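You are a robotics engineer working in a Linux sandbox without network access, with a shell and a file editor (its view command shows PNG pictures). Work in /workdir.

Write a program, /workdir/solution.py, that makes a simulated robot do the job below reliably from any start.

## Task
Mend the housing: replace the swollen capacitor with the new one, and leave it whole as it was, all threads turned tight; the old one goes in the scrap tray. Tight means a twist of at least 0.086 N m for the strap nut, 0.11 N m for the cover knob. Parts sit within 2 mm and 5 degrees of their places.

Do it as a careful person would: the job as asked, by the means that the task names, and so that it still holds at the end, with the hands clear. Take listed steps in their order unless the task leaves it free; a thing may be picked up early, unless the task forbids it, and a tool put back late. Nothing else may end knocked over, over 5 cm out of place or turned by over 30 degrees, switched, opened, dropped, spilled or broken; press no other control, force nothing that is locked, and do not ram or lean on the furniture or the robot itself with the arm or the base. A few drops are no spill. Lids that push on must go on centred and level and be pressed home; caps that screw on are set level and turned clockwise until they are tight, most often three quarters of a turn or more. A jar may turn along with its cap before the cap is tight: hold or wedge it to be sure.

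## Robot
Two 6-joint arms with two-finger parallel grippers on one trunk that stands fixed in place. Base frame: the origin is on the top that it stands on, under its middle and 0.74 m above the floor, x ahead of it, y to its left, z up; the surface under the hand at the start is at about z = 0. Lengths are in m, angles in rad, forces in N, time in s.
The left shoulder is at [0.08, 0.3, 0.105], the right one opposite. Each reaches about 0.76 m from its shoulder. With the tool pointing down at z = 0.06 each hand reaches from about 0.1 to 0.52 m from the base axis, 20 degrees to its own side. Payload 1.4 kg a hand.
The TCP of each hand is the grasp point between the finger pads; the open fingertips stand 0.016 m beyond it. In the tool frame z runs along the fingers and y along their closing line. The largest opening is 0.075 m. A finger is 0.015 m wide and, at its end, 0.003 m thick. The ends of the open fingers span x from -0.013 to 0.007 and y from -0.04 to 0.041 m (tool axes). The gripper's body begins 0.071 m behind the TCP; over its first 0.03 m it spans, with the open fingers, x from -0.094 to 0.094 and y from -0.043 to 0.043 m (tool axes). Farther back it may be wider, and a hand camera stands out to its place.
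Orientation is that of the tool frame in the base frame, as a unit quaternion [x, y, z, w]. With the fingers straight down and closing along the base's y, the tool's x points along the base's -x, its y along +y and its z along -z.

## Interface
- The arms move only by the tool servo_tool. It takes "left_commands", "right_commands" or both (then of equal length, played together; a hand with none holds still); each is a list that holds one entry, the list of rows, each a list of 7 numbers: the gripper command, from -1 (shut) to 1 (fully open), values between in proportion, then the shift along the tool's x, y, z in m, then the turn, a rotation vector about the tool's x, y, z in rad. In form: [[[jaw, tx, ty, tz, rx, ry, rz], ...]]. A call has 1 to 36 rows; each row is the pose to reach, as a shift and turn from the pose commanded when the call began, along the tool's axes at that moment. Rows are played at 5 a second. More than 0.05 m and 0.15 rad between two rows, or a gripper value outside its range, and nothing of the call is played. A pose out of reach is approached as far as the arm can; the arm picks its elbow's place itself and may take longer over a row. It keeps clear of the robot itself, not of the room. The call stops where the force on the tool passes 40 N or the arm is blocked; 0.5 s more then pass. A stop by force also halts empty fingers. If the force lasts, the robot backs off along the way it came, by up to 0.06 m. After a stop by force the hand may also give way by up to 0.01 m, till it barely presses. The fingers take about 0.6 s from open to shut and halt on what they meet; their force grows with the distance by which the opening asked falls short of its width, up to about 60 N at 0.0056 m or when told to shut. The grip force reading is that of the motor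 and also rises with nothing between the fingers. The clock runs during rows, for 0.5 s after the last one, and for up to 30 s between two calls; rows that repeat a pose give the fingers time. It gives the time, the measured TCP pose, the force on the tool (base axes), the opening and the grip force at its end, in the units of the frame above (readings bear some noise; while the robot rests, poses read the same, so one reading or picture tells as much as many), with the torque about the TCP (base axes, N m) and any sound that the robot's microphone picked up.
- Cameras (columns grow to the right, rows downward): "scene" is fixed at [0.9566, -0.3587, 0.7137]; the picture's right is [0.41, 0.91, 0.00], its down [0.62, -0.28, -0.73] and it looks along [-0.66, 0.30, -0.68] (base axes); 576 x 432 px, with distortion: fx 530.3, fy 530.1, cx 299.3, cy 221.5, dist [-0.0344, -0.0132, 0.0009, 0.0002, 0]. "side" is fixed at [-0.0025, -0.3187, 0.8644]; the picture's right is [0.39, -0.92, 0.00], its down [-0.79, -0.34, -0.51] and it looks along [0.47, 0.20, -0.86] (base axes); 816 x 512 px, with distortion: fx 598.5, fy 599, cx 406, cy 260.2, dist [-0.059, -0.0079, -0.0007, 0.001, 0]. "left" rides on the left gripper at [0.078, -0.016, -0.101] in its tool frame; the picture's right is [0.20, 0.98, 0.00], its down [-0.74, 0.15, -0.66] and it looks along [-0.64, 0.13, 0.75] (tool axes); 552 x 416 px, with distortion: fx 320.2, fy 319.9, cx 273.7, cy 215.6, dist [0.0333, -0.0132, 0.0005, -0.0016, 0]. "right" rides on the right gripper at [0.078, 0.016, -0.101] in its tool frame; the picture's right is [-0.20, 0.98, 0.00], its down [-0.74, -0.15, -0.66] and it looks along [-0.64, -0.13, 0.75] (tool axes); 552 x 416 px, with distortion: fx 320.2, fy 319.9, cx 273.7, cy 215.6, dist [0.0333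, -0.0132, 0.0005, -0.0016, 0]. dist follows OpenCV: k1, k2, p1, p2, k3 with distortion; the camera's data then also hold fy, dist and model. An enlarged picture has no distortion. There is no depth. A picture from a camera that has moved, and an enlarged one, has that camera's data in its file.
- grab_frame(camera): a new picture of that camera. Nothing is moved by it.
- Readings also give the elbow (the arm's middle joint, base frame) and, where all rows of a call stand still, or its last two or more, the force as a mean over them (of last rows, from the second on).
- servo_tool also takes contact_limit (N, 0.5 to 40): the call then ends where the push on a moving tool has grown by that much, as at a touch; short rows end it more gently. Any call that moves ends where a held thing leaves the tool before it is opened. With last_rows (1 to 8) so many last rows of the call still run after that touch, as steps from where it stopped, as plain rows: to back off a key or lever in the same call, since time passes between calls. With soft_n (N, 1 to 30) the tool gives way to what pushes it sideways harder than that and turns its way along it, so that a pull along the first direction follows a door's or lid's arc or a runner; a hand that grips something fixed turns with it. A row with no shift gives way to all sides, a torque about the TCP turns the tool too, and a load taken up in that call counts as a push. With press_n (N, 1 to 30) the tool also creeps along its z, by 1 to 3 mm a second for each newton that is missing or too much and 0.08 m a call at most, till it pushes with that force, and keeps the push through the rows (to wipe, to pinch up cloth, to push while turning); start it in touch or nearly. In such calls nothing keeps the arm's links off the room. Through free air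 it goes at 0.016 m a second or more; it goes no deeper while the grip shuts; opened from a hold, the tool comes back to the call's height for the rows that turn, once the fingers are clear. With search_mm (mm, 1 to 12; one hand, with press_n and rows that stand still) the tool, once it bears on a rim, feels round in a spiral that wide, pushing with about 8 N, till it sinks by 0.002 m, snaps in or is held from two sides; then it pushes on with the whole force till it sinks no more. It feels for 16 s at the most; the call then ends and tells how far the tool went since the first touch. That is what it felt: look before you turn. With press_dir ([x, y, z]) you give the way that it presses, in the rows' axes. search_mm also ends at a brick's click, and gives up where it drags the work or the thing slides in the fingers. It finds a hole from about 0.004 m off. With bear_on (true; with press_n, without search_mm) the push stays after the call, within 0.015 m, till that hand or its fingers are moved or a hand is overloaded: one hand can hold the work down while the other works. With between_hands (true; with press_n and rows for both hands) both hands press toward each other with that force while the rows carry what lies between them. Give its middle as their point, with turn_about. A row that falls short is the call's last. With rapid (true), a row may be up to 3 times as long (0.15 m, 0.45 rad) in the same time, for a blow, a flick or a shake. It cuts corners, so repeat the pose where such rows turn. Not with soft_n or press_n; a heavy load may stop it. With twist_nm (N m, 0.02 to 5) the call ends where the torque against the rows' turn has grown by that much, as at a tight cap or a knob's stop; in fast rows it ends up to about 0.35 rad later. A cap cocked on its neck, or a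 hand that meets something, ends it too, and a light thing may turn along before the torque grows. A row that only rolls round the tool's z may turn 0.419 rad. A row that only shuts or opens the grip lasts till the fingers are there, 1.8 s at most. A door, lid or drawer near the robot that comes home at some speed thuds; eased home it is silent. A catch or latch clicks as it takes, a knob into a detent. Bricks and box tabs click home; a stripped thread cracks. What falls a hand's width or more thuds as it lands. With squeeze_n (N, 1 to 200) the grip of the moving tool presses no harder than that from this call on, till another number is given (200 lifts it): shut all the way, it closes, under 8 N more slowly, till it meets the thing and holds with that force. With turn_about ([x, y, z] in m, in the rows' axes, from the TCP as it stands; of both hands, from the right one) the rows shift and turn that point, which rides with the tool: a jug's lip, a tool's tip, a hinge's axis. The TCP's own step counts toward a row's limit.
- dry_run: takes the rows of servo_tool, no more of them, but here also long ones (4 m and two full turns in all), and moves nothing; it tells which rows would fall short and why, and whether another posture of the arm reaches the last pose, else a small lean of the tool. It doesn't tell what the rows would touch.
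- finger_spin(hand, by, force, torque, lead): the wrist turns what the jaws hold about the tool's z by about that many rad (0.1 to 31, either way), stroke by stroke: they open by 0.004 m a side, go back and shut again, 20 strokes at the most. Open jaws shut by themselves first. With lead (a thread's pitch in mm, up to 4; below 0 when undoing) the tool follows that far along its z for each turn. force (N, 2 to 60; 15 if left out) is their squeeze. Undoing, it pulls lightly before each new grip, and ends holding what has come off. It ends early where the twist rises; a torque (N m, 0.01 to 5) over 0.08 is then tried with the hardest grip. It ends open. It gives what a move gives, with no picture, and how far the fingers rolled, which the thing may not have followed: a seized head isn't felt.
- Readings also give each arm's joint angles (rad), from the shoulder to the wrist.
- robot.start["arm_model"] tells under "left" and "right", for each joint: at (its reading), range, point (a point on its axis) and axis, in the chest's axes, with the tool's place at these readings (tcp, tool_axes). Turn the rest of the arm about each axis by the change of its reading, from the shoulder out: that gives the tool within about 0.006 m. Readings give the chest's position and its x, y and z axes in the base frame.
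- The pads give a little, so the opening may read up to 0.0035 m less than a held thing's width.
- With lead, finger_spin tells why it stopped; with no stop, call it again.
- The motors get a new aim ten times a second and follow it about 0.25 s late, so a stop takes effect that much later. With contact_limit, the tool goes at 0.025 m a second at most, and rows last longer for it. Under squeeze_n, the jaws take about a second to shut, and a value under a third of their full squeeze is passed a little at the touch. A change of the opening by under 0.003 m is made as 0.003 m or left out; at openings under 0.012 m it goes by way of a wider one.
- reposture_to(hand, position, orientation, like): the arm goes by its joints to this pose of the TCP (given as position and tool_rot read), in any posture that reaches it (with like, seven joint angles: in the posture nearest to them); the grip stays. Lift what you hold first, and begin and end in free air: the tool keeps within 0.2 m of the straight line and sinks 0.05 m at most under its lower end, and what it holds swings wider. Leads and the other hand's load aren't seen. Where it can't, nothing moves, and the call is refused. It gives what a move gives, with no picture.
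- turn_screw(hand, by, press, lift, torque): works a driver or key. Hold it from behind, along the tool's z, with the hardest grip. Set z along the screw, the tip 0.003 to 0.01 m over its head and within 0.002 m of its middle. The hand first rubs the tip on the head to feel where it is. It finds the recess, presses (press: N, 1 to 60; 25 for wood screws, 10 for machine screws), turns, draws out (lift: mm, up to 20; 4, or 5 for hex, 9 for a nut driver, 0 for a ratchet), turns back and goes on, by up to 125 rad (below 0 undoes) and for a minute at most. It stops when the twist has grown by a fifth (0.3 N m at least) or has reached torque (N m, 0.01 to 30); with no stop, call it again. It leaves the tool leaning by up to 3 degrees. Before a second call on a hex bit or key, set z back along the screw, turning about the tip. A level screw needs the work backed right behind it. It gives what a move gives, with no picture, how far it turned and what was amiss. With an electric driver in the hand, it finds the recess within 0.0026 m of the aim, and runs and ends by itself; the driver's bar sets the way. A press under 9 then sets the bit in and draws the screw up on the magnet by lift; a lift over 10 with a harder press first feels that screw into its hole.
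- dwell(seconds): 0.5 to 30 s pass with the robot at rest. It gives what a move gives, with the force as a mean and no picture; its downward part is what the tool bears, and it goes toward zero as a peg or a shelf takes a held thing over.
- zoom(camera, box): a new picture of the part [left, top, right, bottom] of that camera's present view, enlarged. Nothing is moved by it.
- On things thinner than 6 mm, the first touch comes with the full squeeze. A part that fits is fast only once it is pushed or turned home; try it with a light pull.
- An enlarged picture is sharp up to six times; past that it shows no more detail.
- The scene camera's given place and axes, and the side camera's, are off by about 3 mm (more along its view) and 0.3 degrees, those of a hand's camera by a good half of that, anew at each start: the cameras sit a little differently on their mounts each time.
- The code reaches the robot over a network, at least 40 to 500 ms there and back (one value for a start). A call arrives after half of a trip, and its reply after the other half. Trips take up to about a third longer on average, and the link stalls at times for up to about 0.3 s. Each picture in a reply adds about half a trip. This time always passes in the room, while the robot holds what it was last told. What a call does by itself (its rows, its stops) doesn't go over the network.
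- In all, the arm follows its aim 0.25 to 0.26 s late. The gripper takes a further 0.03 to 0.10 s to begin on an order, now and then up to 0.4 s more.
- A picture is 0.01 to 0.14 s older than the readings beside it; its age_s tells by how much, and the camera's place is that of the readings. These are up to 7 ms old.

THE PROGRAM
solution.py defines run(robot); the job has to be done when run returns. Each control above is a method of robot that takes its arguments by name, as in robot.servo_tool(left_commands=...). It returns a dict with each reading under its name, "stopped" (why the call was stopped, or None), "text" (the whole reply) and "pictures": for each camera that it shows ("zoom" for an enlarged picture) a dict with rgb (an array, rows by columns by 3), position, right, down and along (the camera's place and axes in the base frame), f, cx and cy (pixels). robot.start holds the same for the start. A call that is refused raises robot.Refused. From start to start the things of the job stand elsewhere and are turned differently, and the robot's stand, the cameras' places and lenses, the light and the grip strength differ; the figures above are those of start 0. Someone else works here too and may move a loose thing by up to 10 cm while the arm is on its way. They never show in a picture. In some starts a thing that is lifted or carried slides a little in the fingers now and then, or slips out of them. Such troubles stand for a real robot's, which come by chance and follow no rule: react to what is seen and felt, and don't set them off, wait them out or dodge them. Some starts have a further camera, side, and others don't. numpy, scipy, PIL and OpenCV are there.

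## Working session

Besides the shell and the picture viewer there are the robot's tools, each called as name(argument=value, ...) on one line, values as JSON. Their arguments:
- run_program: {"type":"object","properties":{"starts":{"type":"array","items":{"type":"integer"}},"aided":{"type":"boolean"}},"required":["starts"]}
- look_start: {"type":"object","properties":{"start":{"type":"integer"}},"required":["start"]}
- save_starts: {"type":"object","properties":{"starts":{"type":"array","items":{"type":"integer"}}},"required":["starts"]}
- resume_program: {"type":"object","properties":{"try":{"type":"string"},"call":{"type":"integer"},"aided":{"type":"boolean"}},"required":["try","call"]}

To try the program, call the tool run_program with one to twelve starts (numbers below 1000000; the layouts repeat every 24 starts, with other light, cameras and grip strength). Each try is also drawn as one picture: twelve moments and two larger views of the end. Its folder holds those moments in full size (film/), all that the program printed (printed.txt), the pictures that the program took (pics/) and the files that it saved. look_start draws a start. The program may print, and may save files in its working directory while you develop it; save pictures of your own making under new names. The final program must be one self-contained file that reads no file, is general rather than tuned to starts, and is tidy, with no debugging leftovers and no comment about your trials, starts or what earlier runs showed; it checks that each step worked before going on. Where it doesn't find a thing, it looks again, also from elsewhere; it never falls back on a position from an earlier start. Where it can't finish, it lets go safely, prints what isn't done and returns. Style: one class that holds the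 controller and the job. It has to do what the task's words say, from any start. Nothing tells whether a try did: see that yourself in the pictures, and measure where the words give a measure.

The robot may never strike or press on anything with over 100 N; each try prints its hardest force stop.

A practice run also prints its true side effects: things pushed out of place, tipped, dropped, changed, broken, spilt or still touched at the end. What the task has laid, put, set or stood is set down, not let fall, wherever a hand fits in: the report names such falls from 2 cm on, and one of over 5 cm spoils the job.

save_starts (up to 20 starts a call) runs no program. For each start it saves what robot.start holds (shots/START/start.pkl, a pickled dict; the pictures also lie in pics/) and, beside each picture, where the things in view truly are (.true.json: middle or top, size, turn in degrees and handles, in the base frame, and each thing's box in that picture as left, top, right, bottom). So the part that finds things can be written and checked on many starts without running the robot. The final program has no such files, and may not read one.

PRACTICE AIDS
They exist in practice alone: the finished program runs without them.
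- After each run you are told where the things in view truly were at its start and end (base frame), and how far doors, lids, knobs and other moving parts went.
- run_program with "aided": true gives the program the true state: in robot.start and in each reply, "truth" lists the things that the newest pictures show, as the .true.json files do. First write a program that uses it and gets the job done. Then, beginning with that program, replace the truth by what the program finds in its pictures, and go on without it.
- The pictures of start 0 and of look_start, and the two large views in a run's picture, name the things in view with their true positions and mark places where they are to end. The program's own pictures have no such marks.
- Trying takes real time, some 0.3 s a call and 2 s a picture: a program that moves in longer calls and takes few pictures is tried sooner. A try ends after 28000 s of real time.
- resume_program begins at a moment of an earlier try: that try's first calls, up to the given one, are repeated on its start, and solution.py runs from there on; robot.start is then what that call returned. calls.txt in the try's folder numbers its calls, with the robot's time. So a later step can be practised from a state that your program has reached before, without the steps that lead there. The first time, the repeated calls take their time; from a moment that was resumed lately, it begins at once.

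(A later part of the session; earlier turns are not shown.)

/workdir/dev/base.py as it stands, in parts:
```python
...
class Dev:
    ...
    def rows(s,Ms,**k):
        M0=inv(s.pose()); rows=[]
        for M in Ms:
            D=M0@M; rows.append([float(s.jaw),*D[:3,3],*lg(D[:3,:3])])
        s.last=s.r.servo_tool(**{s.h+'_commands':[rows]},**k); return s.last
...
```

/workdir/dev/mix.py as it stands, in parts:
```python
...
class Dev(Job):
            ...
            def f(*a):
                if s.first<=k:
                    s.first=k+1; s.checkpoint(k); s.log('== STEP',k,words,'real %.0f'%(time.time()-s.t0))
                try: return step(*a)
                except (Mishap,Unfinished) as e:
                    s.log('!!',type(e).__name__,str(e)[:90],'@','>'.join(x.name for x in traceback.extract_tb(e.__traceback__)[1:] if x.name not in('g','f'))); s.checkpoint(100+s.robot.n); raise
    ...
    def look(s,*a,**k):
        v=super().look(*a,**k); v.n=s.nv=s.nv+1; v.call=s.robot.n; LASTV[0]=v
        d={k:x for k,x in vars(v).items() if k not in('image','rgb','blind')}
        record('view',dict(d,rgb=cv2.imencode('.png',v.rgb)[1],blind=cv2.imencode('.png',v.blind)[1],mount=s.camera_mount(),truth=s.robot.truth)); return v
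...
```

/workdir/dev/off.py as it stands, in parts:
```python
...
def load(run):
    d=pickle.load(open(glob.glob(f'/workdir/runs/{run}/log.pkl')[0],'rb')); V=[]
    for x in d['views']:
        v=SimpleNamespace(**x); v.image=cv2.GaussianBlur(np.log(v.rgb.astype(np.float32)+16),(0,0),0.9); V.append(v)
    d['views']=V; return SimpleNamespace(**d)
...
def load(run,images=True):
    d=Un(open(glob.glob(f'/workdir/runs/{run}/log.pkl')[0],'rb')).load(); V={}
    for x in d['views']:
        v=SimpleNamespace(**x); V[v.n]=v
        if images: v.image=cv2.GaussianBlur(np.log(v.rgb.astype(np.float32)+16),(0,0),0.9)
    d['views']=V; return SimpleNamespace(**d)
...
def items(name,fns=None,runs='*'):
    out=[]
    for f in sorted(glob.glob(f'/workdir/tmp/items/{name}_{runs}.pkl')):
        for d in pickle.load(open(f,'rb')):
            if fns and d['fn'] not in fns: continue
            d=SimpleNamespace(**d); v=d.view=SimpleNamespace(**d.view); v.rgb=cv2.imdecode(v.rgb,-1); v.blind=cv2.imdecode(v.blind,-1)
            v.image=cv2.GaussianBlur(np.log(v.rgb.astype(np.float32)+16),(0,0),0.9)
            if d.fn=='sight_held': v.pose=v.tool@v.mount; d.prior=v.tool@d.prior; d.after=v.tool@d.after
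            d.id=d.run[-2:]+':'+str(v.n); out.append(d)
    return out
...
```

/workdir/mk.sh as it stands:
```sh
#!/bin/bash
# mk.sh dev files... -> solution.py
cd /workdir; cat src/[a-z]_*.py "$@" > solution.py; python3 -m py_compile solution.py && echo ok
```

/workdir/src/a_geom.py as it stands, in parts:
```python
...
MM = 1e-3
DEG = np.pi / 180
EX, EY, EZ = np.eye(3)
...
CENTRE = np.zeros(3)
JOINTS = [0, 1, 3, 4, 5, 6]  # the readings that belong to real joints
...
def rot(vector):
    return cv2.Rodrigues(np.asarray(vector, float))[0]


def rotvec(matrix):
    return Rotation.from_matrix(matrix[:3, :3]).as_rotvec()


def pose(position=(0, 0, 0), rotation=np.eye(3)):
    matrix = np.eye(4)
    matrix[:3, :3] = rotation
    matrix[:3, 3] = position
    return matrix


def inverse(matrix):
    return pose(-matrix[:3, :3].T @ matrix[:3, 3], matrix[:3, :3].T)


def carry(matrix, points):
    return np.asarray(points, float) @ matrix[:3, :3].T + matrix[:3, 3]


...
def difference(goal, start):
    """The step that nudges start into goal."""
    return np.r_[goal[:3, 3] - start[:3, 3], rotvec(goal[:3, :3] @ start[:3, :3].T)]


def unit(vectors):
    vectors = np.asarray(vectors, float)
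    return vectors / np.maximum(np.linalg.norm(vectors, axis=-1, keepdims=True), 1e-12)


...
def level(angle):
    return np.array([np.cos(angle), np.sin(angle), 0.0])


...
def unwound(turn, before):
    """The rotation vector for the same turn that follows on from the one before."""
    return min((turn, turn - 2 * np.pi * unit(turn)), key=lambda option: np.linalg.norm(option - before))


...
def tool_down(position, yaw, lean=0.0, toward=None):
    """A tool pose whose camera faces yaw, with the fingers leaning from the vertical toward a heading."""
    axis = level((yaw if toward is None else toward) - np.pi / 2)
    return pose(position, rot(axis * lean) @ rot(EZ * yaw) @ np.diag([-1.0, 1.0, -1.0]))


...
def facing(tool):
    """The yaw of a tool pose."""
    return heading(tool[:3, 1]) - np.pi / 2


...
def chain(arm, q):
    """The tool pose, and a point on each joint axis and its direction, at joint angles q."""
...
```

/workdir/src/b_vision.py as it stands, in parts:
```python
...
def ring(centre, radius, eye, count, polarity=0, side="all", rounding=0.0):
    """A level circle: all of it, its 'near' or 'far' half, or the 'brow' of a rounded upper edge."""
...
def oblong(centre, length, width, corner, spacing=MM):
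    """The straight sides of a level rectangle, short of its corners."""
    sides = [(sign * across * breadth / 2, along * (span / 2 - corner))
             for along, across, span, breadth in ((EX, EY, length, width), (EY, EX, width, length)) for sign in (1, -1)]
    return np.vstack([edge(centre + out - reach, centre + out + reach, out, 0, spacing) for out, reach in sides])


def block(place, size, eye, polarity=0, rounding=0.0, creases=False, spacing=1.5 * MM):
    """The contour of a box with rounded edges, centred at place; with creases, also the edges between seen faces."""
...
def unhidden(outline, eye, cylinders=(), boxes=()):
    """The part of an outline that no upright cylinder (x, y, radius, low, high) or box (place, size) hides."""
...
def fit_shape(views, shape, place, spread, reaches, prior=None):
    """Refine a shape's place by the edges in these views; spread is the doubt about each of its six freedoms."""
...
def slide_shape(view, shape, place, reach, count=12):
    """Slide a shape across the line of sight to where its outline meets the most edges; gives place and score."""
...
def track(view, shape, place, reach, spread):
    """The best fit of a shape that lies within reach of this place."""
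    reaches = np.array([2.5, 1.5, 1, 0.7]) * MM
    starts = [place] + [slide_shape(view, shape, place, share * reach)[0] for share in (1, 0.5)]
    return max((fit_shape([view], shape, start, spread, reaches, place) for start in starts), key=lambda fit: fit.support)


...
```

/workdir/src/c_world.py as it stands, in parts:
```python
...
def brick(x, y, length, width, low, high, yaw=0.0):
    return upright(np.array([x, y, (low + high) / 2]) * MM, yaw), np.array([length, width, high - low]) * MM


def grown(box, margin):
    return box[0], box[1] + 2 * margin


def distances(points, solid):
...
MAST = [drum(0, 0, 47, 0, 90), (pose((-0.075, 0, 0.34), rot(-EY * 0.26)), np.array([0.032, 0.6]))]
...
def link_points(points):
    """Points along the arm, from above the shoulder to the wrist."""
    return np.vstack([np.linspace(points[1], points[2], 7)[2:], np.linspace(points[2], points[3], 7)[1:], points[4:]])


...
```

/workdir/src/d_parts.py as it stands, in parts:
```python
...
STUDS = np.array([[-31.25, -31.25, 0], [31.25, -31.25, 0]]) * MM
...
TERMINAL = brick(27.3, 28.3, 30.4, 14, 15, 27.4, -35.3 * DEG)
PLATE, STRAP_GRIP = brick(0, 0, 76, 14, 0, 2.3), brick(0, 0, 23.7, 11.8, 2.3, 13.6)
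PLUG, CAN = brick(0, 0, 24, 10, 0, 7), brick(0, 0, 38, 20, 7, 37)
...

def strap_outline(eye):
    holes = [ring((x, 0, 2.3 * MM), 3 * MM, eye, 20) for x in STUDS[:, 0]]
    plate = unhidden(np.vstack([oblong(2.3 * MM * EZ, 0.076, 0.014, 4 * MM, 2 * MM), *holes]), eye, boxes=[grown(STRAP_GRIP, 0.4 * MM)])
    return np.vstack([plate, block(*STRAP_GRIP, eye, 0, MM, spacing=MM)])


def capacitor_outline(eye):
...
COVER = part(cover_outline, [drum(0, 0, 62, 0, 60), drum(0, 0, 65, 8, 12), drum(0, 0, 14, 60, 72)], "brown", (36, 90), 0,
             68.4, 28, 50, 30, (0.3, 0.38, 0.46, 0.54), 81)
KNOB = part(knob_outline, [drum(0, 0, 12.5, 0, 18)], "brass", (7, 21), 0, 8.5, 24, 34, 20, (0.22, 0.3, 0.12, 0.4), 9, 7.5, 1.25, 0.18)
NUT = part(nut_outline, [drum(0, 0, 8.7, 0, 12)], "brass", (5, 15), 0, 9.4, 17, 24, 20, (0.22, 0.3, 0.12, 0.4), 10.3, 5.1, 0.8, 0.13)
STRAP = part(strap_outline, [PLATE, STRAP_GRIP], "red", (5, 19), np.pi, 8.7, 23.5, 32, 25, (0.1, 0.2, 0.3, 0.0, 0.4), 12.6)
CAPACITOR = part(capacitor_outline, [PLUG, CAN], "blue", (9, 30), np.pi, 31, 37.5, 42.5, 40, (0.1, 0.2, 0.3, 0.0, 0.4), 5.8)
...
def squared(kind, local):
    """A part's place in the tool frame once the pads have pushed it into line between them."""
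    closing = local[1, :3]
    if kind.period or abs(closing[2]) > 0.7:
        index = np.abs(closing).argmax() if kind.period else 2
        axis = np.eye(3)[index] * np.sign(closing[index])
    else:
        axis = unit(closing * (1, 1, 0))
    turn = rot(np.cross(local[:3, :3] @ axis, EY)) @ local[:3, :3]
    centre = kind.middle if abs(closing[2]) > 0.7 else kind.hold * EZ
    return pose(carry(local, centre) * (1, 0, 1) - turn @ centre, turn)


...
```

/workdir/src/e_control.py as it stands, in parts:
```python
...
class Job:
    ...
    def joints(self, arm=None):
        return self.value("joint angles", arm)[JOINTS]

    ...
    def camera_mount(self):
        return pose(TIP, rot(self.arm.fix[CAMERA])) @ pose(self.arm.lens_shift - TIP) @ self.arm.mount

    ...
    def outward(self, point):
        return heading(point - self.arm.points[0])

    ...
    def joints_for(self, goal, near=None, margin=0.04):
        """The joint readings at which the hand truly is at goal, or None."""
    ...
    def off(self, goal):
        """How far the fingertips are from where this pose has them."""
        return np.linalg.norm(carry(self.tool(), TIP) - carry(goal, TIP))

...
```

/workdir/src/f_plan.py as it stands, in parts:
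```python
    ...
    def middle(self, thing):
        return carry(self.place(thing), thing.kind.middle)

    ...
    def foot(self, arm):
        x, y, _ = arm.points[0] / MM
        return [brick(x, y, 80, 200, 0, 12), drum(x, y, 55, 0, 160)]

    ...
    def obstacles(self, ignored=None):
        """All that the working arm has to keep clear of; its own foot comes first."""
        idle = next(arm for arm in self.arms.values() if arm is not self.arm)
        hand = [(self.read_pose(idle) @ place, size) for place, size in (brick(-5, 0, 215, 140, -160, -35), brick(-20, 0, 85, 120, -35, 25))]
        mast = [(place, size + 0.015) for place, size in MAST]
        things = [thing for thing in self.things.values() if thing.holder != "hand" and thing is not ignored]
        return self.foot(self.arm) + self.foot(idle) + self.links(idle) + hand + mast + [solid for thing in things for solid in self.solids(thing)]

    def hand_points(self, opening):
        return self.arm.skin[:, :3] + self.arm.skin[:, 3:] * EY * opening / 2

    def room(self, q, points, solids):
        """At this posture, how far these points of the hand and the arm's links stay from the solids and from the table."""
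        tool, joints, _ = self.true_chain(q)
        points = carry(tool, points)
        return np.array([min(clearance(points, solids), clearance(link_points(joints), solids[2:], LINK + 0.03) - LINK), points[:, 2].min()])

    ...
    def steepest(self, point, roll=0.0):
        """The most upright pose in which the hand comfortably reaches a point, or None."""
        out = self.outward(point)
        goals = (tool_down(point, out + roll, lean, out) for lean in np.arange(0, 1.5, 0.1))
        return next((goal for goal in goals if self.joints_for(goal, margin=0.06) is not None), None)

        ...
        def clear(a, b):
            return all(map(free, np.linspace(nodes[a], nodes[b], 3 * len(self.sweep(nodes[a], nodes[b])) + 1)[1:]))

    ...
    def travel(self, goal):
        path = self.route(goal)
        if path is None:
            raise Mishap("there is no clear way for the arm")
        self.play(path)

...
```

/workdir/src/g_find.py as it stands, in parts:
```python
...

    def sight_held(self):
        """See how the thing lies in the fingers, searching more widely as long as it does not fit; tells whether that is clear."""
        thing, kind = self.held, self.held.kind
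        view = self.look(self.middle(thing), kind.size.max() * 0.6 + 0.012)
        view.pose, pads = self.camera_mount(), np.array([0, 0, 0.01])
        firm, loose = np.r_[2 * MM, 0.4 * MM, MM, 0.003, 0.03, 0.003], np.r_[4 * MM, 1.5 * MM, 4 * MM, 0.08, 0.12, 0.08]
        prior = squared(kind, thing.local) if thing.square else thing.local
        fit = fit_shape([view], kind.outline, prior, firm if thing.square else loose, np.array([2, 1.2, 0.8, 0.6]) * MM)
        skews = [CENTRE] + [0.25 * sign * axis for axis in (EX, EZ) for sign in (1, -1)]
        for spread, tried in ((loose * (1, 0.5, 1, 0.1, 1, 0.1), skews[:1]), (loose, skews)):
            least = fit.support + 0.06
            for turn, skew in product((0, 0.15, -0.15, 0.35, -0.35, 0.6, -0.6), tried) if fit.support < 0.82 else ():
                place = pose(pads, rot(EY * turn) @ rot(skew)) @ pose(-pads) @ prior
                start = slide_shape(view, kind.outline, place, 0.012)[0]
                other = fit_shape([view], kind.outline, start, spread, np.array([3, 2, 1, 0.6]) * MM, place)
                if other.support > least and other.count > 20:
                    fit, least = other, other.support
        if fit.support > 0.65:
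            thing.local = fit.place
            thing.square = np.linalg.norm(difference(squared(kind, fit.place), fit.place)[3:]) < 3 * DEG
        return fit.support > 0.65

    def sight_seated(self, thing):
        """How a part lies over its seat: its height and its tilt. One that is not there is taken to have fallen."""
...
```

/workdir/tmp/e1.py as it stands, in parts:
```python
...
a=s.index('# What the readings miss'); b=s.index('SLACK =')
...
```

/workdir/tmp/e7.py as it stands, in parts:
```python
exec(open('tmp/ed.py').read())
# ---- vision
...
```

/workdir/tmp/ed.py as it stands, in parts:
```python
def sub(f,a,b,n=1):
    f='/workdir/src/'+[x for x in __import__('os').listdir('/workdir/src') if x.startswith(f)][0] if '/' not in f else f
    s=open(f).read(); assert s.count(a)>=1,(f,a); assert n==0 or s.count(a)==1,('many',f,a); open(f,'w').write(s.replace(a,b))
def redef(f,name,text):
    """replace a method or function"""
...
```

```bash
cd /workdir; cat > dev/exp18.py <<'E'
def run(robot):
    j=Job(robot); j.arm=a=j.arms['left']; rng=np.random.default_rng(0); out=[]
    j.arm=j.arms['right']; j.travel(j.steepest(j.arm.points[0]*(1,1,0)+0.25*level(-1.6)+0.32*EZ)); j.arm=a
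    hubs=[j.steepest(a.points[0]*(1,1,0)+0.25*level(t)+0.3*EZ) for t in(-0.9,1.5)]
    n=0
    while n<330:
        p=np.r_[rng.uniform(-.22,.25),rng.uniform(-.05,.35),rng.uniform(.01,.12)]
        g=tool_down(p,rng.uniform(-np.pi,np.pi),rng.uniform(0,1.05)); q=j.joints_for(g)
        if q is None: continue
        r=j.room(q,j.hand_points(.05),j.obstacles())
        if r[0]>0.07 or r[0]<-0.005 or r[1]<0.002: continue
        up=j.joints_for(j.steepest(a.points[0]*(1,1,0)+0.28*level(j.outward(p))+0.35*EZ))
        if up is None: continue
        path=list(np.linspace(j.joints(),up,9)[1:])+list(np.linspace(up,q,29)[1:])
        o=inverse(chain(a,j.joints())[0]); rows=[]; turn=np.zeros(3)
        for x in path:
            T=o@chain(a,x)[0]; turn=unwound(rotvec(T),turn); rows.append([0.4,*T[:3,3].tolist(),*turn.tolist()])
        try: t=robot.dry_run(left_commands=[rows])['text']
        except robot.Refused as e: t='REF '+str(e)
        out.append((path,t)); n+=1
        if n<4: print(t)
    pickle.dump(out,open('dry.pkl','wb'))
E
./mk.sh dev/mix.py dev/exp18.py
```

```text
ok
```

run_program(starts=[80])

```text
start 80: the program crashed; ended at 6 s after 27 calls; force stops 0; side effects: none; picture: runs/036_start80/film.png
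truly, at the start (base frame, m): brown switch housing middle [0.205, 0.049, 0.049], turned 166.0 degrees; housing cover middle [0.205, 0.049, 0.052], turned 166.0 degrees; new capacitor middle [-0.107, 0.168, 0.023], turned 86.0 degrees; cover knob middle [0.205, 0.049, 0.097], turned 166.0 degrees; scrap top [0.261, -0.209, 0.004], turned 122.0 degrees; scrap tray middle [0.261, -0.209, 0.015], turned 122.0 degrees; motor cover board middle [0.134, -0.304, -0.198], turned 135.0 degrees
truly, at the end (base frame, m): brown switch housing middle [0.205, 0.049, 0.049], turned 166.0 degrees; housing cover middle [0.205, 0.049, 0.052], turned 166.0 degrees; new capacitor middle [-0.107, 0.168, 0.023], turned 86.0 degrees; cover knob middle [0.205, 0.049, 0.097], turned 166.0 degrees; scrap top [0.261, -0.209, 0.004], turned 122.0 degrees
every row is in reach
left hand would fall short: row 7, 8, 9, 10, 11, 12, 13, 14, 15, 16, 17, 18, 19, 20, 21, 22, 23, 24, 25, 26, 27, 28, 29, 30, 31, 32, 33, 34, 35, 36 (row 7: the arm would meet the robot's body; short by 0.065 m and 0.227 rad; another posture of the arm reaches the last pose)
every row is in reach
Traceback (most recent call last):
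  File "solution.py", line 2248, in run
    up=j.joints_for(j.steepest(a.points[0]*(1,1,0)+0.28*level(j.outward(p))+0.35*EZ))
  File "solution.py", line 958, in joints_for
    out, q = self.outward(goal[:3, 3]), arm.at.copy()
                          ~~~~^^^^^^^
TypeError: 'NoneType' object is not subscriptable
```

```bash
cd /workdir; cat > dev/exp18.py <<'E'
def run(robot):
    j=Job(robot); j.arm=a=j.arms['left']; rng=np.random.default_rng(0); out=[]
    j.arm=j.arms['right']; j.travel(j.steepest(j.arm.points[0]*(1,1,0)+0.25*level(-1.6)+0.32*EZ)); j.arm=a
    for az in(0,-0.6,-1.2,-1.8,-2.4):
        j.travel(j.steepest(a.points[0]*(1,1,0)+0.17*level(az)+0.24*EZ)); n=0
        for _ in range(4000):
            p=a.points[0]*(1,1,0)+rng.uniform(.08,.36)*level(az+rng.uniform(-.4,.4))+rng.uniform(.01,.1)*EZ
            g=tool_down(p,rng.uniform(-np.pi,np.pi),rng.uniform(0,1.05)); q=j.joints_for(g)
            if q is None: continue
            r=j.room(q,j.hand_points(.05),j.obstacles())
            if r[0]>0.08 or r[0]<0 or r[1]<0.002: continue
            path=list(np.linspace(j.joints(),q,31)[1:])
            o=inverse(chain(a,j.joints())[0]); rows=[]; turn=np.zeros(3)
            for x in path:
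                T=o@chain(a,x)[0]; turn=unwound(rotvec(T),turn); rows.append([0.4,*T[:3,3].tolist(),*turn.tolist()])
            try: t=robot.dry_run(left_commands=[rows])['text']
            except robot.Refused as e: t='REF '+str(e)
            out.append((path,t)); n+=1
            if n==80: break
        pickle.dump(out,open('dry.pkl','wb'))
    print(len(out),sum('body' in t for p,t in out))
E
./mk.sh dev/mix.py dev/exp18.py
```

```text
ok
```

run_program(starts=[80], aided=true)

```text
start 80: the program ran to its end; ended at 35 s after 407 calls; force stops 0; side effects: none; picture: runs/037_start80/film.png
truly, at the start (base frame, m): brown switch housing middle [0.205, 0.049, 0.049], turned 166.0 degrees; housing cover middle [0.205, 0.049, 0.052], turned 166.0 degrees; new capacitor middle [-0.107, 0.168, 0.023], turned 86.0 degrees; cover knob middle [0.205, 0.049, 0.097], turned 166.0 degrees; scrap top [0.261, -0.209, 0.004], turned 122.0 degrees; scrap tray middle [0.261, -0.209, 0.015], turned 122.0 degrees; motor cover board middle [0.134, -0.304, -0.198], turned 135.0 degrees
truly, at the end (base frame, m): brown switch housing middle [0.205, 0.049, 0.049], turned 166.0 degrees; housing cover middle [0.205, 0.049, 0.052], turned 166.0 degrees; new capacitor middle [-0.107, 0.168, 0.023], turned 86.0 degrees; cover knob middle [0.205, 0.049, 0.097], turned 166.0 degrees; scrap top [0.261, -0.209, 0.004], turned 122.0 degrees; spares board middle [-0.139, 0.166, 0.01], turned 110.0 degrees; switch housing leaflet middle [-0.184, -0.096, 0.133], turned 140.0 degrees
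400 39
```

```bash
cd /workdir; cat > tmp/t.py <<'E'
import sys,re
exec(''.join(open(f).read() for f in sorted(__import__('glob').glob('/workdir/src/[a-z]_*.py'))))
import pickle
np.set_printoptions(precision=0, suppress=True, linewidth=170)
st=pickle.load(open('shots/8/start.pkl','rb'))
j=Job(SimpleNamespace(start=st)); j.arm=a=j.arms['left']
D=pickle.load(open('runs/037_start80/dry.pkl','rb')); free=[]; hit=[]
for path,t in D:
    m=re.search(r'\(row (\d+): ([^;]*)',t)
    if m and 'body' in m[2]: k=int(m[1])-1; hit.append((path[k],path[max(k-1,0)])); free+=path[max(0,k-2):k]
    elif m: print(m[0])
    elif 'every' in t: free+=path[-3:]
H=j.hand_points(.05); F=j.foot(a)
def feat(q):
    T,P,A=chain(a,q); W=carry(T,H); L=link_points(P); arm=[(pose(p),np.array([1e-6])) for p in np.linspace(P[1],P[2],12)]; fore=[(pose(p),np.array([1e-6])) for p in np.linspace(P[2],P[3],12)]
    o=[min(distances(W,s).min() for s in S) for S in(F[:1],F[1:],MAST[:1],MAST[1:],arm,fore)]+[min(distances(L[5:],s).min() for s in S) for S in(F[1:],MAST)]
    return np.array(o)*1e3
print('plate drum mastb mast upper fore | L-drum L-mast')
hit.append((np.array([1.831, -0.571, 0.0, 2.581, 0.808, 0.62, -1.183])[JOINTS],)*2)
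for q,q0 in hit: T=chain(a,q)[0]; print(feat(q),np.round(q,2).tolist(),'cam',(T@a.mount)[:3,3]*1e3)
FF=np.array([feat(q) for q in free]); print(np.percentile(FF,[0,1,5],axis=0))
pickle.dump((free,hit),open('tmp/guard.pkl','wb'))
E
python3 tmp/t.py
```

```text
plate drum mastb mast upper fore | L-drum L-mast
[107.  -3. 301. 319.  39.  78. 114. 211.] [-0.44, -0.83, 2.47, 0.9, 0.97, -0.64] cam [125. 345. 133.]
[ 57.   3. 256. 274.  53.  90.  77. 269.] [-0.01, -0.63, 2.59, 1.04, 1.45, -0.73] cam [ 95. 362. 122.]
[101.  -0. 243. 260.  40.  77.  99. 258.] [-0.09, -0.74, 2.47, 1.05, 0.94, -0.85] cam [126. 333. 124.]
[ 67.  13. 159. 170.  52.  90.  86. 289.] [0.23, -0.65, 2.46, 1.19, 1.7, 0.93] cam [108. 188. 156.]
[ 90.  -4. 181. 198.  40.  79. 101. 283.] [0.35, -0.75, 2.46, 1.04, 1.01, -0.78] cam [130. 305. 130.]
[ 29.  29.  83. 100.  65.  90.  82. 172.] [1.24, -0.53, 2.51, 1.17, 1.47, -1.86] cam [217. 191. 139.]
[ 27.  36.  45.  63.  72.  83.  88. 167.] [1.24, -0.44, 2.49, 1.21, 2.03, 1.78] cam [ 44. 115.  97.]
[ 47.  16.  98. 111.  56.  80.  80. 134.] [1.89, -0.67, 2.48, 1.25, 2.12, 1.41] cam [-45. 209. 120.]
[ 90.  -1. 101. 108.  43.  77.  82. 184.] [1.98, -1.02, 2.51, 1.12, 2.19, 0.74] cam [  2. 263. 127.]
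[ 45.  16.  81.  88.  70.  90. 106. 156.] [1.36, -0.56, 2.42, 1.11, 1.47, -0.74] cam [134. 258. 155.]
[ 81.  -2. 134. 135.  41.  79.  93. 242.] [0.71, -0.81, 2.46, 1.14, 0.99, -0.91] cam [127. 291. 133.]
[190. 190.  42. -16. 223.  90. 208. 134.] [1.37, 0.03, 1.83, 1.16, 1.66, 1.32] cam [  2.   1. 207.]
[ 17.  43.  73.  93.  79.  90.  97. 166.] [1.21, -0.49, 2.53, 1.02, 1.43, -1.24] cam [189. 241. 123.]
[ 49.  21. 131. 129.  59.  90.  83. 271.] [0.53, -0.61, 2.44, 1.28, 1.62, 1.41] cam [103. 137. 170.]
[ 47.  44.  74.  68.  80.  85. 106. 167.] [1.27, -0.5, 2.4, 1.2, 1.18, -1.43] cam [177. 211. 135.]
[ 52.  14. 106. 113.  54.  88.  89. 132.] [2.03, -0.67, 2.43, 1.24, 1.32, -1.11] cam [107. 207. 154.]
[ 84.   6.  68.  49.  46.  77.  99. 145.] [1.56, -0.71, 2.49, 1.02, 0.95, -0.87] cam [ 90. 226. 118.]
[ 43.  20.  95. 110.  58.  84.  85. 134.] [1.71, -0.65, 2.46, 1.23, 2.0, 1.34] cam [-39. 194. 131.]
[ 74.  50.  13. -13.  86.  89. 131.  93.] [1.96, -0.62, 2.58, 0.38, 1.4, -0.13] cam [  1. 183. 100.]
[103.  -3.  67.  65.  39.  84. 118. 169.] [1.26, -0.72, 2.47, 0.86, 1.16, -0.54] cam [102. 231. 129.]
[ 55.   7.  75.  71.  44.  90.  97. 119.] [1.92, -0.6, 2.39, 1.26, 1.53, -0.51] cam [ 93. 264. 177.]
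[213. 178.  64.   3. 202.  90. 216.  86.] [1.61, -0.07, 1.7, 1.25, 1.68, 0.75] cam [-35.  93. 250.]
[ 82.  27. 109.  85.  31.  90. 115. 146.] [1.61, -0.65, 2.3, 1.32, 1.56, -0.1] cam [ 56. 287. 198.]
[ 56.   8. 119. 121.  52.  90.  90. 142.] [2.2, -0.67, 2.42, 1.26, 1.44, -0.81] cam [ 96. 233. 168.]
[160.  81.  63. -15. 112.  90. 201.  59.] [1.96, -0.35, 1.97, 1.2, 1.54, -0.53] cam [ 58. 177. 232.]
[ 41.  17.  89. 107.  55.  90.  92. 155.] [1.39, -0.56, 2.44, 1.21, 1.59, 0.6] cam [-11. 240. 166.]
[ 42.  19.  77.  64.  63.  85.  83. 137.] [2.09, -0.72, 2.51, 1.1, 1.95, 0.99] cam [-52. 262. 125.]
[ 85.  14.  38.  53.  49.  82. 120. 155.] [1.33, -0.75, 2.54, 0.67, 1.08, -0.49] cam [ 91. 207. 112.]
[ 39.  -0. 101.  98.  57.  89.  73. 158.] [2.19, -0.83, 2.54, 1.11, 1.76, 0.53] cam [ -9. 309. 135.]
[ 41.  36.  21.  15.  78.  75. 110. 121.] [1.59, -0.68, 2.68, 0.52, 0.89, -0.7] cam [ 68. 183.  68.]
[ 39.  16.  95.  84.  53.  78.  81. 177.] [2.55, -0.52, 2.47, 1.31, 2.18, 1.58] cam [-83. 279. 101.]
[ 44.  31.  81.  67.  68.  77.  90. 151.] [2.39, -0.53, 2.47, 1.22, 2.2, 1.49] cam [-83. 250. 102.]
[179.  81.  62. -18. 135.  87. 194.  59.] [2.06, -0.4, 2.07, 0.88, 1.89, 0.27] cam [-36. 173. 197.]
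[ 40.  42.  73.  85.  78.  89. 100. 108.] [1.78, -0.53, 2.42, 1.2, 1.75, 1.42] cam [-78. 183. 153.]
[ 76.   6. 148. 151.  52.  85.  86. 172.] [2.41, -0.75, 2.44, 1.27, 1.21, -1.12] cam [ 67. 208. 149.]
[ 14.  15.  57.  73.  63.  90. 103. 103.] [2.13, -0.45, 2.52, 1.0, 1.59, 0.43] cam [-23. 287. 131.]
[ 47.  19.  94. 100.  55.  90.  93. 130.] [2.25, -0.54, 2.45, 1.2, 1.6, 0.9] cam [-68. 305. 163.]
[ 55.  16. 139. 148.  54.  90.  88. 195.] [2.67, -0.61, 2.46, 1.19, 1.51, -0.9] cam [ 54. 206. 159.]
[ 39.  24. 104. 112.  61.  89.  82. 137.] [2.21, -0.6, 2.45, 1.28, 1.36, -1.6] cam [ 77. 146. 149.]
[ 46.  57.  74.  83.  99.  66. 106. 100.] [1.83, -0.57, 2.58, 0.81, 0.62, -1.18] cam [ 35. 171.  70.]
[[ 17.  -9.  10. -20.  34.  63.  61.  57.]
 [ 35.  -2.  18.  13.  45.  65.  73.  66.]
 [ 50.  11.  30.  29.  57.  70.  89.  83.]]
```

```bash
cd /workdir; cat > tmp/t.py <<'E'
exec(open('dev/off.py').read())
for run,a,b in (('72',500,530),('77',550,620),('83',565,630),('73',790,860),('73',928,975)):
    R=load('033_start'+run,False); out=[]; prev=None
    for c in R.calls:
        if a<=c['n']<=b:
            rd=c['rd']; h=c['side']; T=np.array(rd[h+'_wrist_torque']); F=np.array(rd[h+'_wrist_force']); y=facing(c['tool']); z=c['tool'][2,3]
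            if prev is not None and len(c['rows'])>8 and z<0.12 and rd[h+'_finger_gap']<.03 and c['rows'][-1][3]>0.02:
                dT=T-prev[0]; p=np.cross(EZ,dT)/5.5
                out.append('z%.0f F%.1f [%+.0f %+.0f]'%(z*1e3,F[2],p@level(y)*1e3,p@level(y+np.pi/2)*1e3))
            prev=(T,F)
    print(run,' | '.join(out))
E
python3 tmp/t.py
```

```text
72 
77 z100 F7.6 [-19 -5] | z100 F8.1 [-22 -9] | z100 F9.1 [-29 -1] | z100 F5.6 [-10 +6] | z100 F8.1 [-8 -20] | z96 F2.5 [-9 -24]
83 z104 F5.4 [+13 +34] | z120 F11.0 [+9 -7] | z103 F4.9 [+11 +1] | z102 F5.8 [-6 +3] | z102 F5.6 [-12 +8] | z97 F0.2 [+29 -3]
73 z101 F5.7 [-1 +2] | z101 F6.8 [+2 +29] | z101 F6.9 [-7 -14] | z101 F5.3 [-20 -4] | z101 F5.5 [+2 +17] | z101 F5.1 [-14 +3] | z101 F4.6 [-3 -2] | z101 F5.5 [-6 +7] | z102 F4.6 [+5 -6]
73 z103 F6.1 [-19 +5] | z102 F6.9 [-33 +8] | z102 F6.0 [-3 +19] | z102 F3.5 [-13 +6] | z102 F3.9 [-7 -3] | z102 F5.8 [+7 +15]
```

```bash
cd /workdir; cat tmp/ed.py; rm -rf tmp/src_ctx7; cp -r src tmp/src_ctx7; cat > tmp/e1.py <<'E'
exec(open('tmp/ed.py').read())
# strap model
sub('d','PLATE, STRAP_GRIP = brick(0, 0, 76, 14, 0, 2.3), brick(0, 0, 23.7, 11.8, 2.3, 13.6)','PLATE, STRAP_GRIP = brick(0, 0, 76, 14, 0, 2.4), brick(0, 0, 23.8, 11.7, 2.4, 13.5)')
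redef('d','strap_outline','''def strap_outline(eye):
    """The plate mirrors what is round it, so of its sides only those show well that are turned away from the eye."""
    sides = oblong(2.4 * MM * EZ, 0.076, 0.0135, 4 * MM, 2 * MM)
    plate = [sides[((eye - sides[:, :3]) * sides[:, 6:9]).sum(1) < 0]] + [ring((x, 0, 2.4 * MM), 2.95 * MM, eye, 24) for x in STUDS[:, 0]]
    return np.vstack([unhidden(np.vstack(plate), eye, boxes=[grown(STRAP_GRIP, 0.4 * MM)]), block(*STRAP_GRIP, eye, 0, 1.2 * MM, spacing=MM)])
''')
sub('d','''        axis = unit(closing * (1, 1, 0))
''','''        axis = closing if kind is COVER else unit(closing * (1, 1, 0))
''')
redef('g','sight_held','''    def sight_held(self):
        """See how the thing lies in the fingers, keeping to how it was taken unless another way fits far better; tells whether that is clear."""
        thing, kind = self.held, self.held.kind
        view = self.look(self.middle(thing), kind.size.max() * 0.6 + 0.012)
        view.pose, pads = self.camera_mount(), np.array([0, 0, 0.01])
        firm = np.r_[2 * MM, 0.6 * MM, MM, 0.002, 0.002 if kind is COVER else 0.03, 0.005]
        loose = np.r_[4 * MM, 1.5 * MM, 4 * MM, 0.08, 0.12, 0.08]
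        fit = track(view, kind.outline, thing.local, 0.005, firm if thing.square else loose)
        best, square = fit.support, thing.square
        skews = [CENTRE] + [0.25 * sign * axis for axis in (EX, EZ) for sign in (1, -1)]
        for skew, turn in product(skews, (0, 0.15, -0.15, 0.35, -0.35, 0.6, -0.6)) if best < (0.7 if square else 0.85) else ():
            place = pose(pads, rot(EY * turn) @ rot(skew)) @ pose(-pads) @ thing.local
            start = slide_shape(view, kind.outline, place, 0.012)[0]
            other = fit_shape([view], kind.outline, start, loose, np.array([3, 2, 1, 0.6]) * MM, place)
            change = difference(other.place @ inverse(thing.local) @ pose(pads), pose(pads))
            merit = other.support - 0.1 * thing.square - 0.2 * np.linalg.norm(change[3:]) - 8 * np.linalg.norm(change[:3])
            if merit > best and other.count > 20:
                fit, best, square = other, merit, False
        if fit.support > 0.6:
            thing.local = fit.place
            thing.square = square or np.linalg.norm(difference(squared(kind, fit.place), fit.place)[3:]) < 3 * DEG
        return fit.support > 0.6
''')
E
python3 tmp/e1.py; cat > tmp/t.py <<'E'
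exec(''.join(open(f).read() for f in sorted(__import__('glob').glob('/workdir/src/[a-z]_*.py'))))
exec(open('dev/off.py').read().replace("exec(''.join","0 and (''.join"))
np.set_printoptions(precision=1)
K={'strap':STRAP,'cover':COVER,'capacitor':CAPACITOR,'nut':NUT,'knob':KNOB}
for name in sys.argv[1:]:
  for d in items(name,['sight_held']):
    v=d.view; t=SimpleNamespace(kind=K[name],local=inverse(v.tool)@d.prior,square=True,holder='hand'); P=t.local; old=inverse(v.tool)@d.after
    t.square=np.linalg.norm(difference(squared(t.kind,P),P)[3:])<3*DEG
    FF=[]; _t=track
    j=SimpleNamespace(held=t,look=lambda *a:v,middle=lambda t:0,camera_mount=lambda:v.mount)
    r=Job.sight_held(j); f=fit_shape([v],t.kind.outline,t.local,np.full(6,1e-6),[.0007]); e=difference(t.local,P); o=difference(old,P)
    if name=='strap' or np.abs(e-o)[:3].max()>.0008 or np.abs(e-o)[3:].max()>DEG or f.support<.8: print(d.id,r,'%.2f'%f.support,e[:3]*1e3,e[3:]/DEG,' was',o[:3]*1e3,o[3:]/DEG)
E
python3 tmp/t.py strap capacitor nut knob
```

```text
def sub(f,a,b,n=1):
    f='/workdir/src/'+[x for x in __import__('os').listdir('/workdir/src') if x.startswith(f)][0] if '/' not in f else f
    s=open(f).read(); assert s.count(a)>=1,(f,a); assert n==0 or s.count(a)==1,('many',f,a); open(f,'w').write(s.replace(a,b))
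def redef(f,name,text):
    """replace a method or function"""
    import re
    f='/workdir/src/'+[x for x in __import__('os').listdir('/workdir/src') if x.startswith(f)][0]
    s=open(f).read(); m=re.search(r'^( *)def %s\(.*?(?=^\1(?:def |# ---)|^[^ \n]|\Z)'%name,s[0:],re.S|re.M) if 0 else None
    L=s.split('\n'); i=[k for k,l in enumerate(L) if l.lstrip().startswith('def %s('%name) and len(l)-len(l.lstrip())<=4]; assert len(i)==1,(name,i); i=i[0]; ind=len(L[i])-len(L[i].lstrip()); k=i+1
    while k<len(L) and (not L[k].strip() or len(L[k])-len(L[k].lstrip())>ind): k+=1
    while not L[k-1].strip(): k-=1
    new=text.strip('\n').split('\n') if text.strip() else []
    if not new:
        while k<len(L)-1 and not L[k].strip(): k+=1
    open(f,'w').write('\n'.join(L[:i]+new+L[k:]))
72:36 True 0.97 [-0.3 -0.1 -0.6] [-0.  -3.8  0.2]  was [-0.3 -0.2 -0.5] [ 0.  -2.3 -0. ]
72:49 True 1.00 [-0.9 -0.2 -0.8] [ 0.  -0.7 -0.2]  was [-0.8 -0.2 -0.9] [ 0.1  2.1 -0. ]
73:41 True 1.00 [ 1.1  0.3 -0.3] [-0.1 -0.6  0.8]  was [ 1.7  0.3 -0.7] [-0.5 -1.8  0.7]
73:70 True 0.98 [-0.1  0.3 -0.3] [-0.1  0.1  0.4]  was [-0.6 -0.   0.6] [-3.7  0.4 -2. ]
73:72 True 0.93 [-0.6 -0.1 -0.2] [ 0.2 -2.8 -0.3]  was [-0.7 -0.2 -0.1] [-0.2 -2.6 -0.5]
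73:74 True 0.96 [ 0.2  0.3 -0.6] [ 0.4 -0.7  0.9]  was [-0.1 -0.  -0. ] [-1.6  0.1 -0.7]
73:76 True 0.94 [-0.1  0.1 -0.5] [ 2.8 -3.4  1.5]  was [-0.1  0.1 -0.5] [ 2.9 -3.3  1.7]
73:78 True 0.97 [ 0.   0.3 -0.4] [-0.2 -0.2  0.7]  was [-0.   0.1 -0.3] [-1.6  1.3 -0.6]
73:80 True 0.92 [-0.2  0.1  0.1] [ 0.6 -1.9  0.8]  was [-0.2  0.1  0.3] [ 0.3 -1.6  0.5]
73:81 True 0.92 [ 1.3  0.2 -1.9] [3.8 1.5 2.7]  was [ 1.1  0.1 -1.5] [2.6 1.6 1.9]
73:87 True 0.91 [ 1.3  0.  -0.2] [-0.   0.3  0.1]  was [-2.8 -0.2 15.7] [ 0.2 40.2 -0.2]
73:88 True 0.95 [ 0.8  0.1 -0.5] [-0.   2.3  0.3]  was [0.  0.2 0.6] [-0.1  2.   0.2]
73:89 True 0.95 [ 0.3  0.1 -0.5] [-0.   0.4  0. ]  was [-0.4  0.   0.6] [-0.  0.  0.]
73:94 True 0.97 [ 1.3  0.2 -0.4] [-0.   0.1  0.1]  was [ 1.3  0.2 -0.4] [-0.1  0.7  0. ]
77:45 True 0.95 [ 0.7  0.1 -0.5] [ 0.  -1.1 -0.2]  was [ 0.8  0.1 -0.7] [ 0.1  2.4 -0.1]
77:58 True 0.93 [ 0.6  0.2 -1.1] [-0.  -0.9  0.2]  was [ 0.6  0.2 -1.2] [-0.1  0.9  0.1]
83:47 True 0.91 [ 0.2  0.3 -0.6] [-0.  -0.5  0.1]  was [ 0.2  0.3 -0.4] [-0.  -1.2  0. ]
83:61 True 0.96 [-1.   0.3 -1.1] [-0.  -2.1  0.2]  was [-0.8  0.3 -1.5] [-0.2  1.2  0.1]
91:41 True 0.99 [-0.4 -0.2 -0.4] [ 0.  -0.7 -0.3]  was [-0.4 -0.2 -0.5] [ 0.1  1.4 -0.2]
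91:56 True 0.99 [-0.3 -0.2 -0.1] [ 0.  -0.1 -0.1]  was [-0.3 -0.2  0.1] [ 0.  -0.9 -0. ]
73:52 True 0.98 [-0.5  0.6 -3.9] [-0.1  4.1  0.5]  was [-0.1  0.7 -4.1] [-0.6  5.4  0.8]
73:60 True 1.00 [-0.   0.4 -4.2] [-0.   4.7  0.3]  was [ 0.3  0.5 -4.1] [-0.3  6.4  0.4]
83:11 True 0.99 [-0.8  0.  -0.3] [-0.   1.2  0.1]  was [0.2 0.1 0.2] [-0.  -0.7  0. ]
91:15 True 0.96 [ 0.4 -0.5 -0.5] [ 0.   0.5 -0.4]  was [ 4.4 -0.1  1.5] [ 0.5  7.8 -1.1]
91:16 True 1.00 [-0.1  0.   0.3] [ 0.   0.1 -0.4]  was [-0.9  0.   1.4] [-0.4  0.6  0.8]
72:28 True 0.93 [-0.5 -0.4 -1. ] [-0.   0.5  0. ]  was [-0.6 -0.3 -1.1] [-0.  -1.3  0. ]
73:33 True 0.86 [1.6 0.3 0.1] [ 0.  -1.2 -0. ]  was [ 1.8  0.2 -0.1] [ 0.   0.2 -0. ]
77:37 True 0.88 [ 0.3  0.1 -0.4] [-0.  1.  0.]  was [-0.1  0.2 -0.1] [ 0. -2. -0.]
77:73 True 0.92 [-0.9  0.4 -0. ] [ 0.   1.2 -0. ]  was [-1.   0.3  0. ] [ 0.  -0.7 -0. ]
91:39 True 0.87 [ 3.  -0.1  0.9] [-0.  -0.6  0. ]  was [3.1 0.1 0.9] [ 0.1  1.2 -0. ]
```

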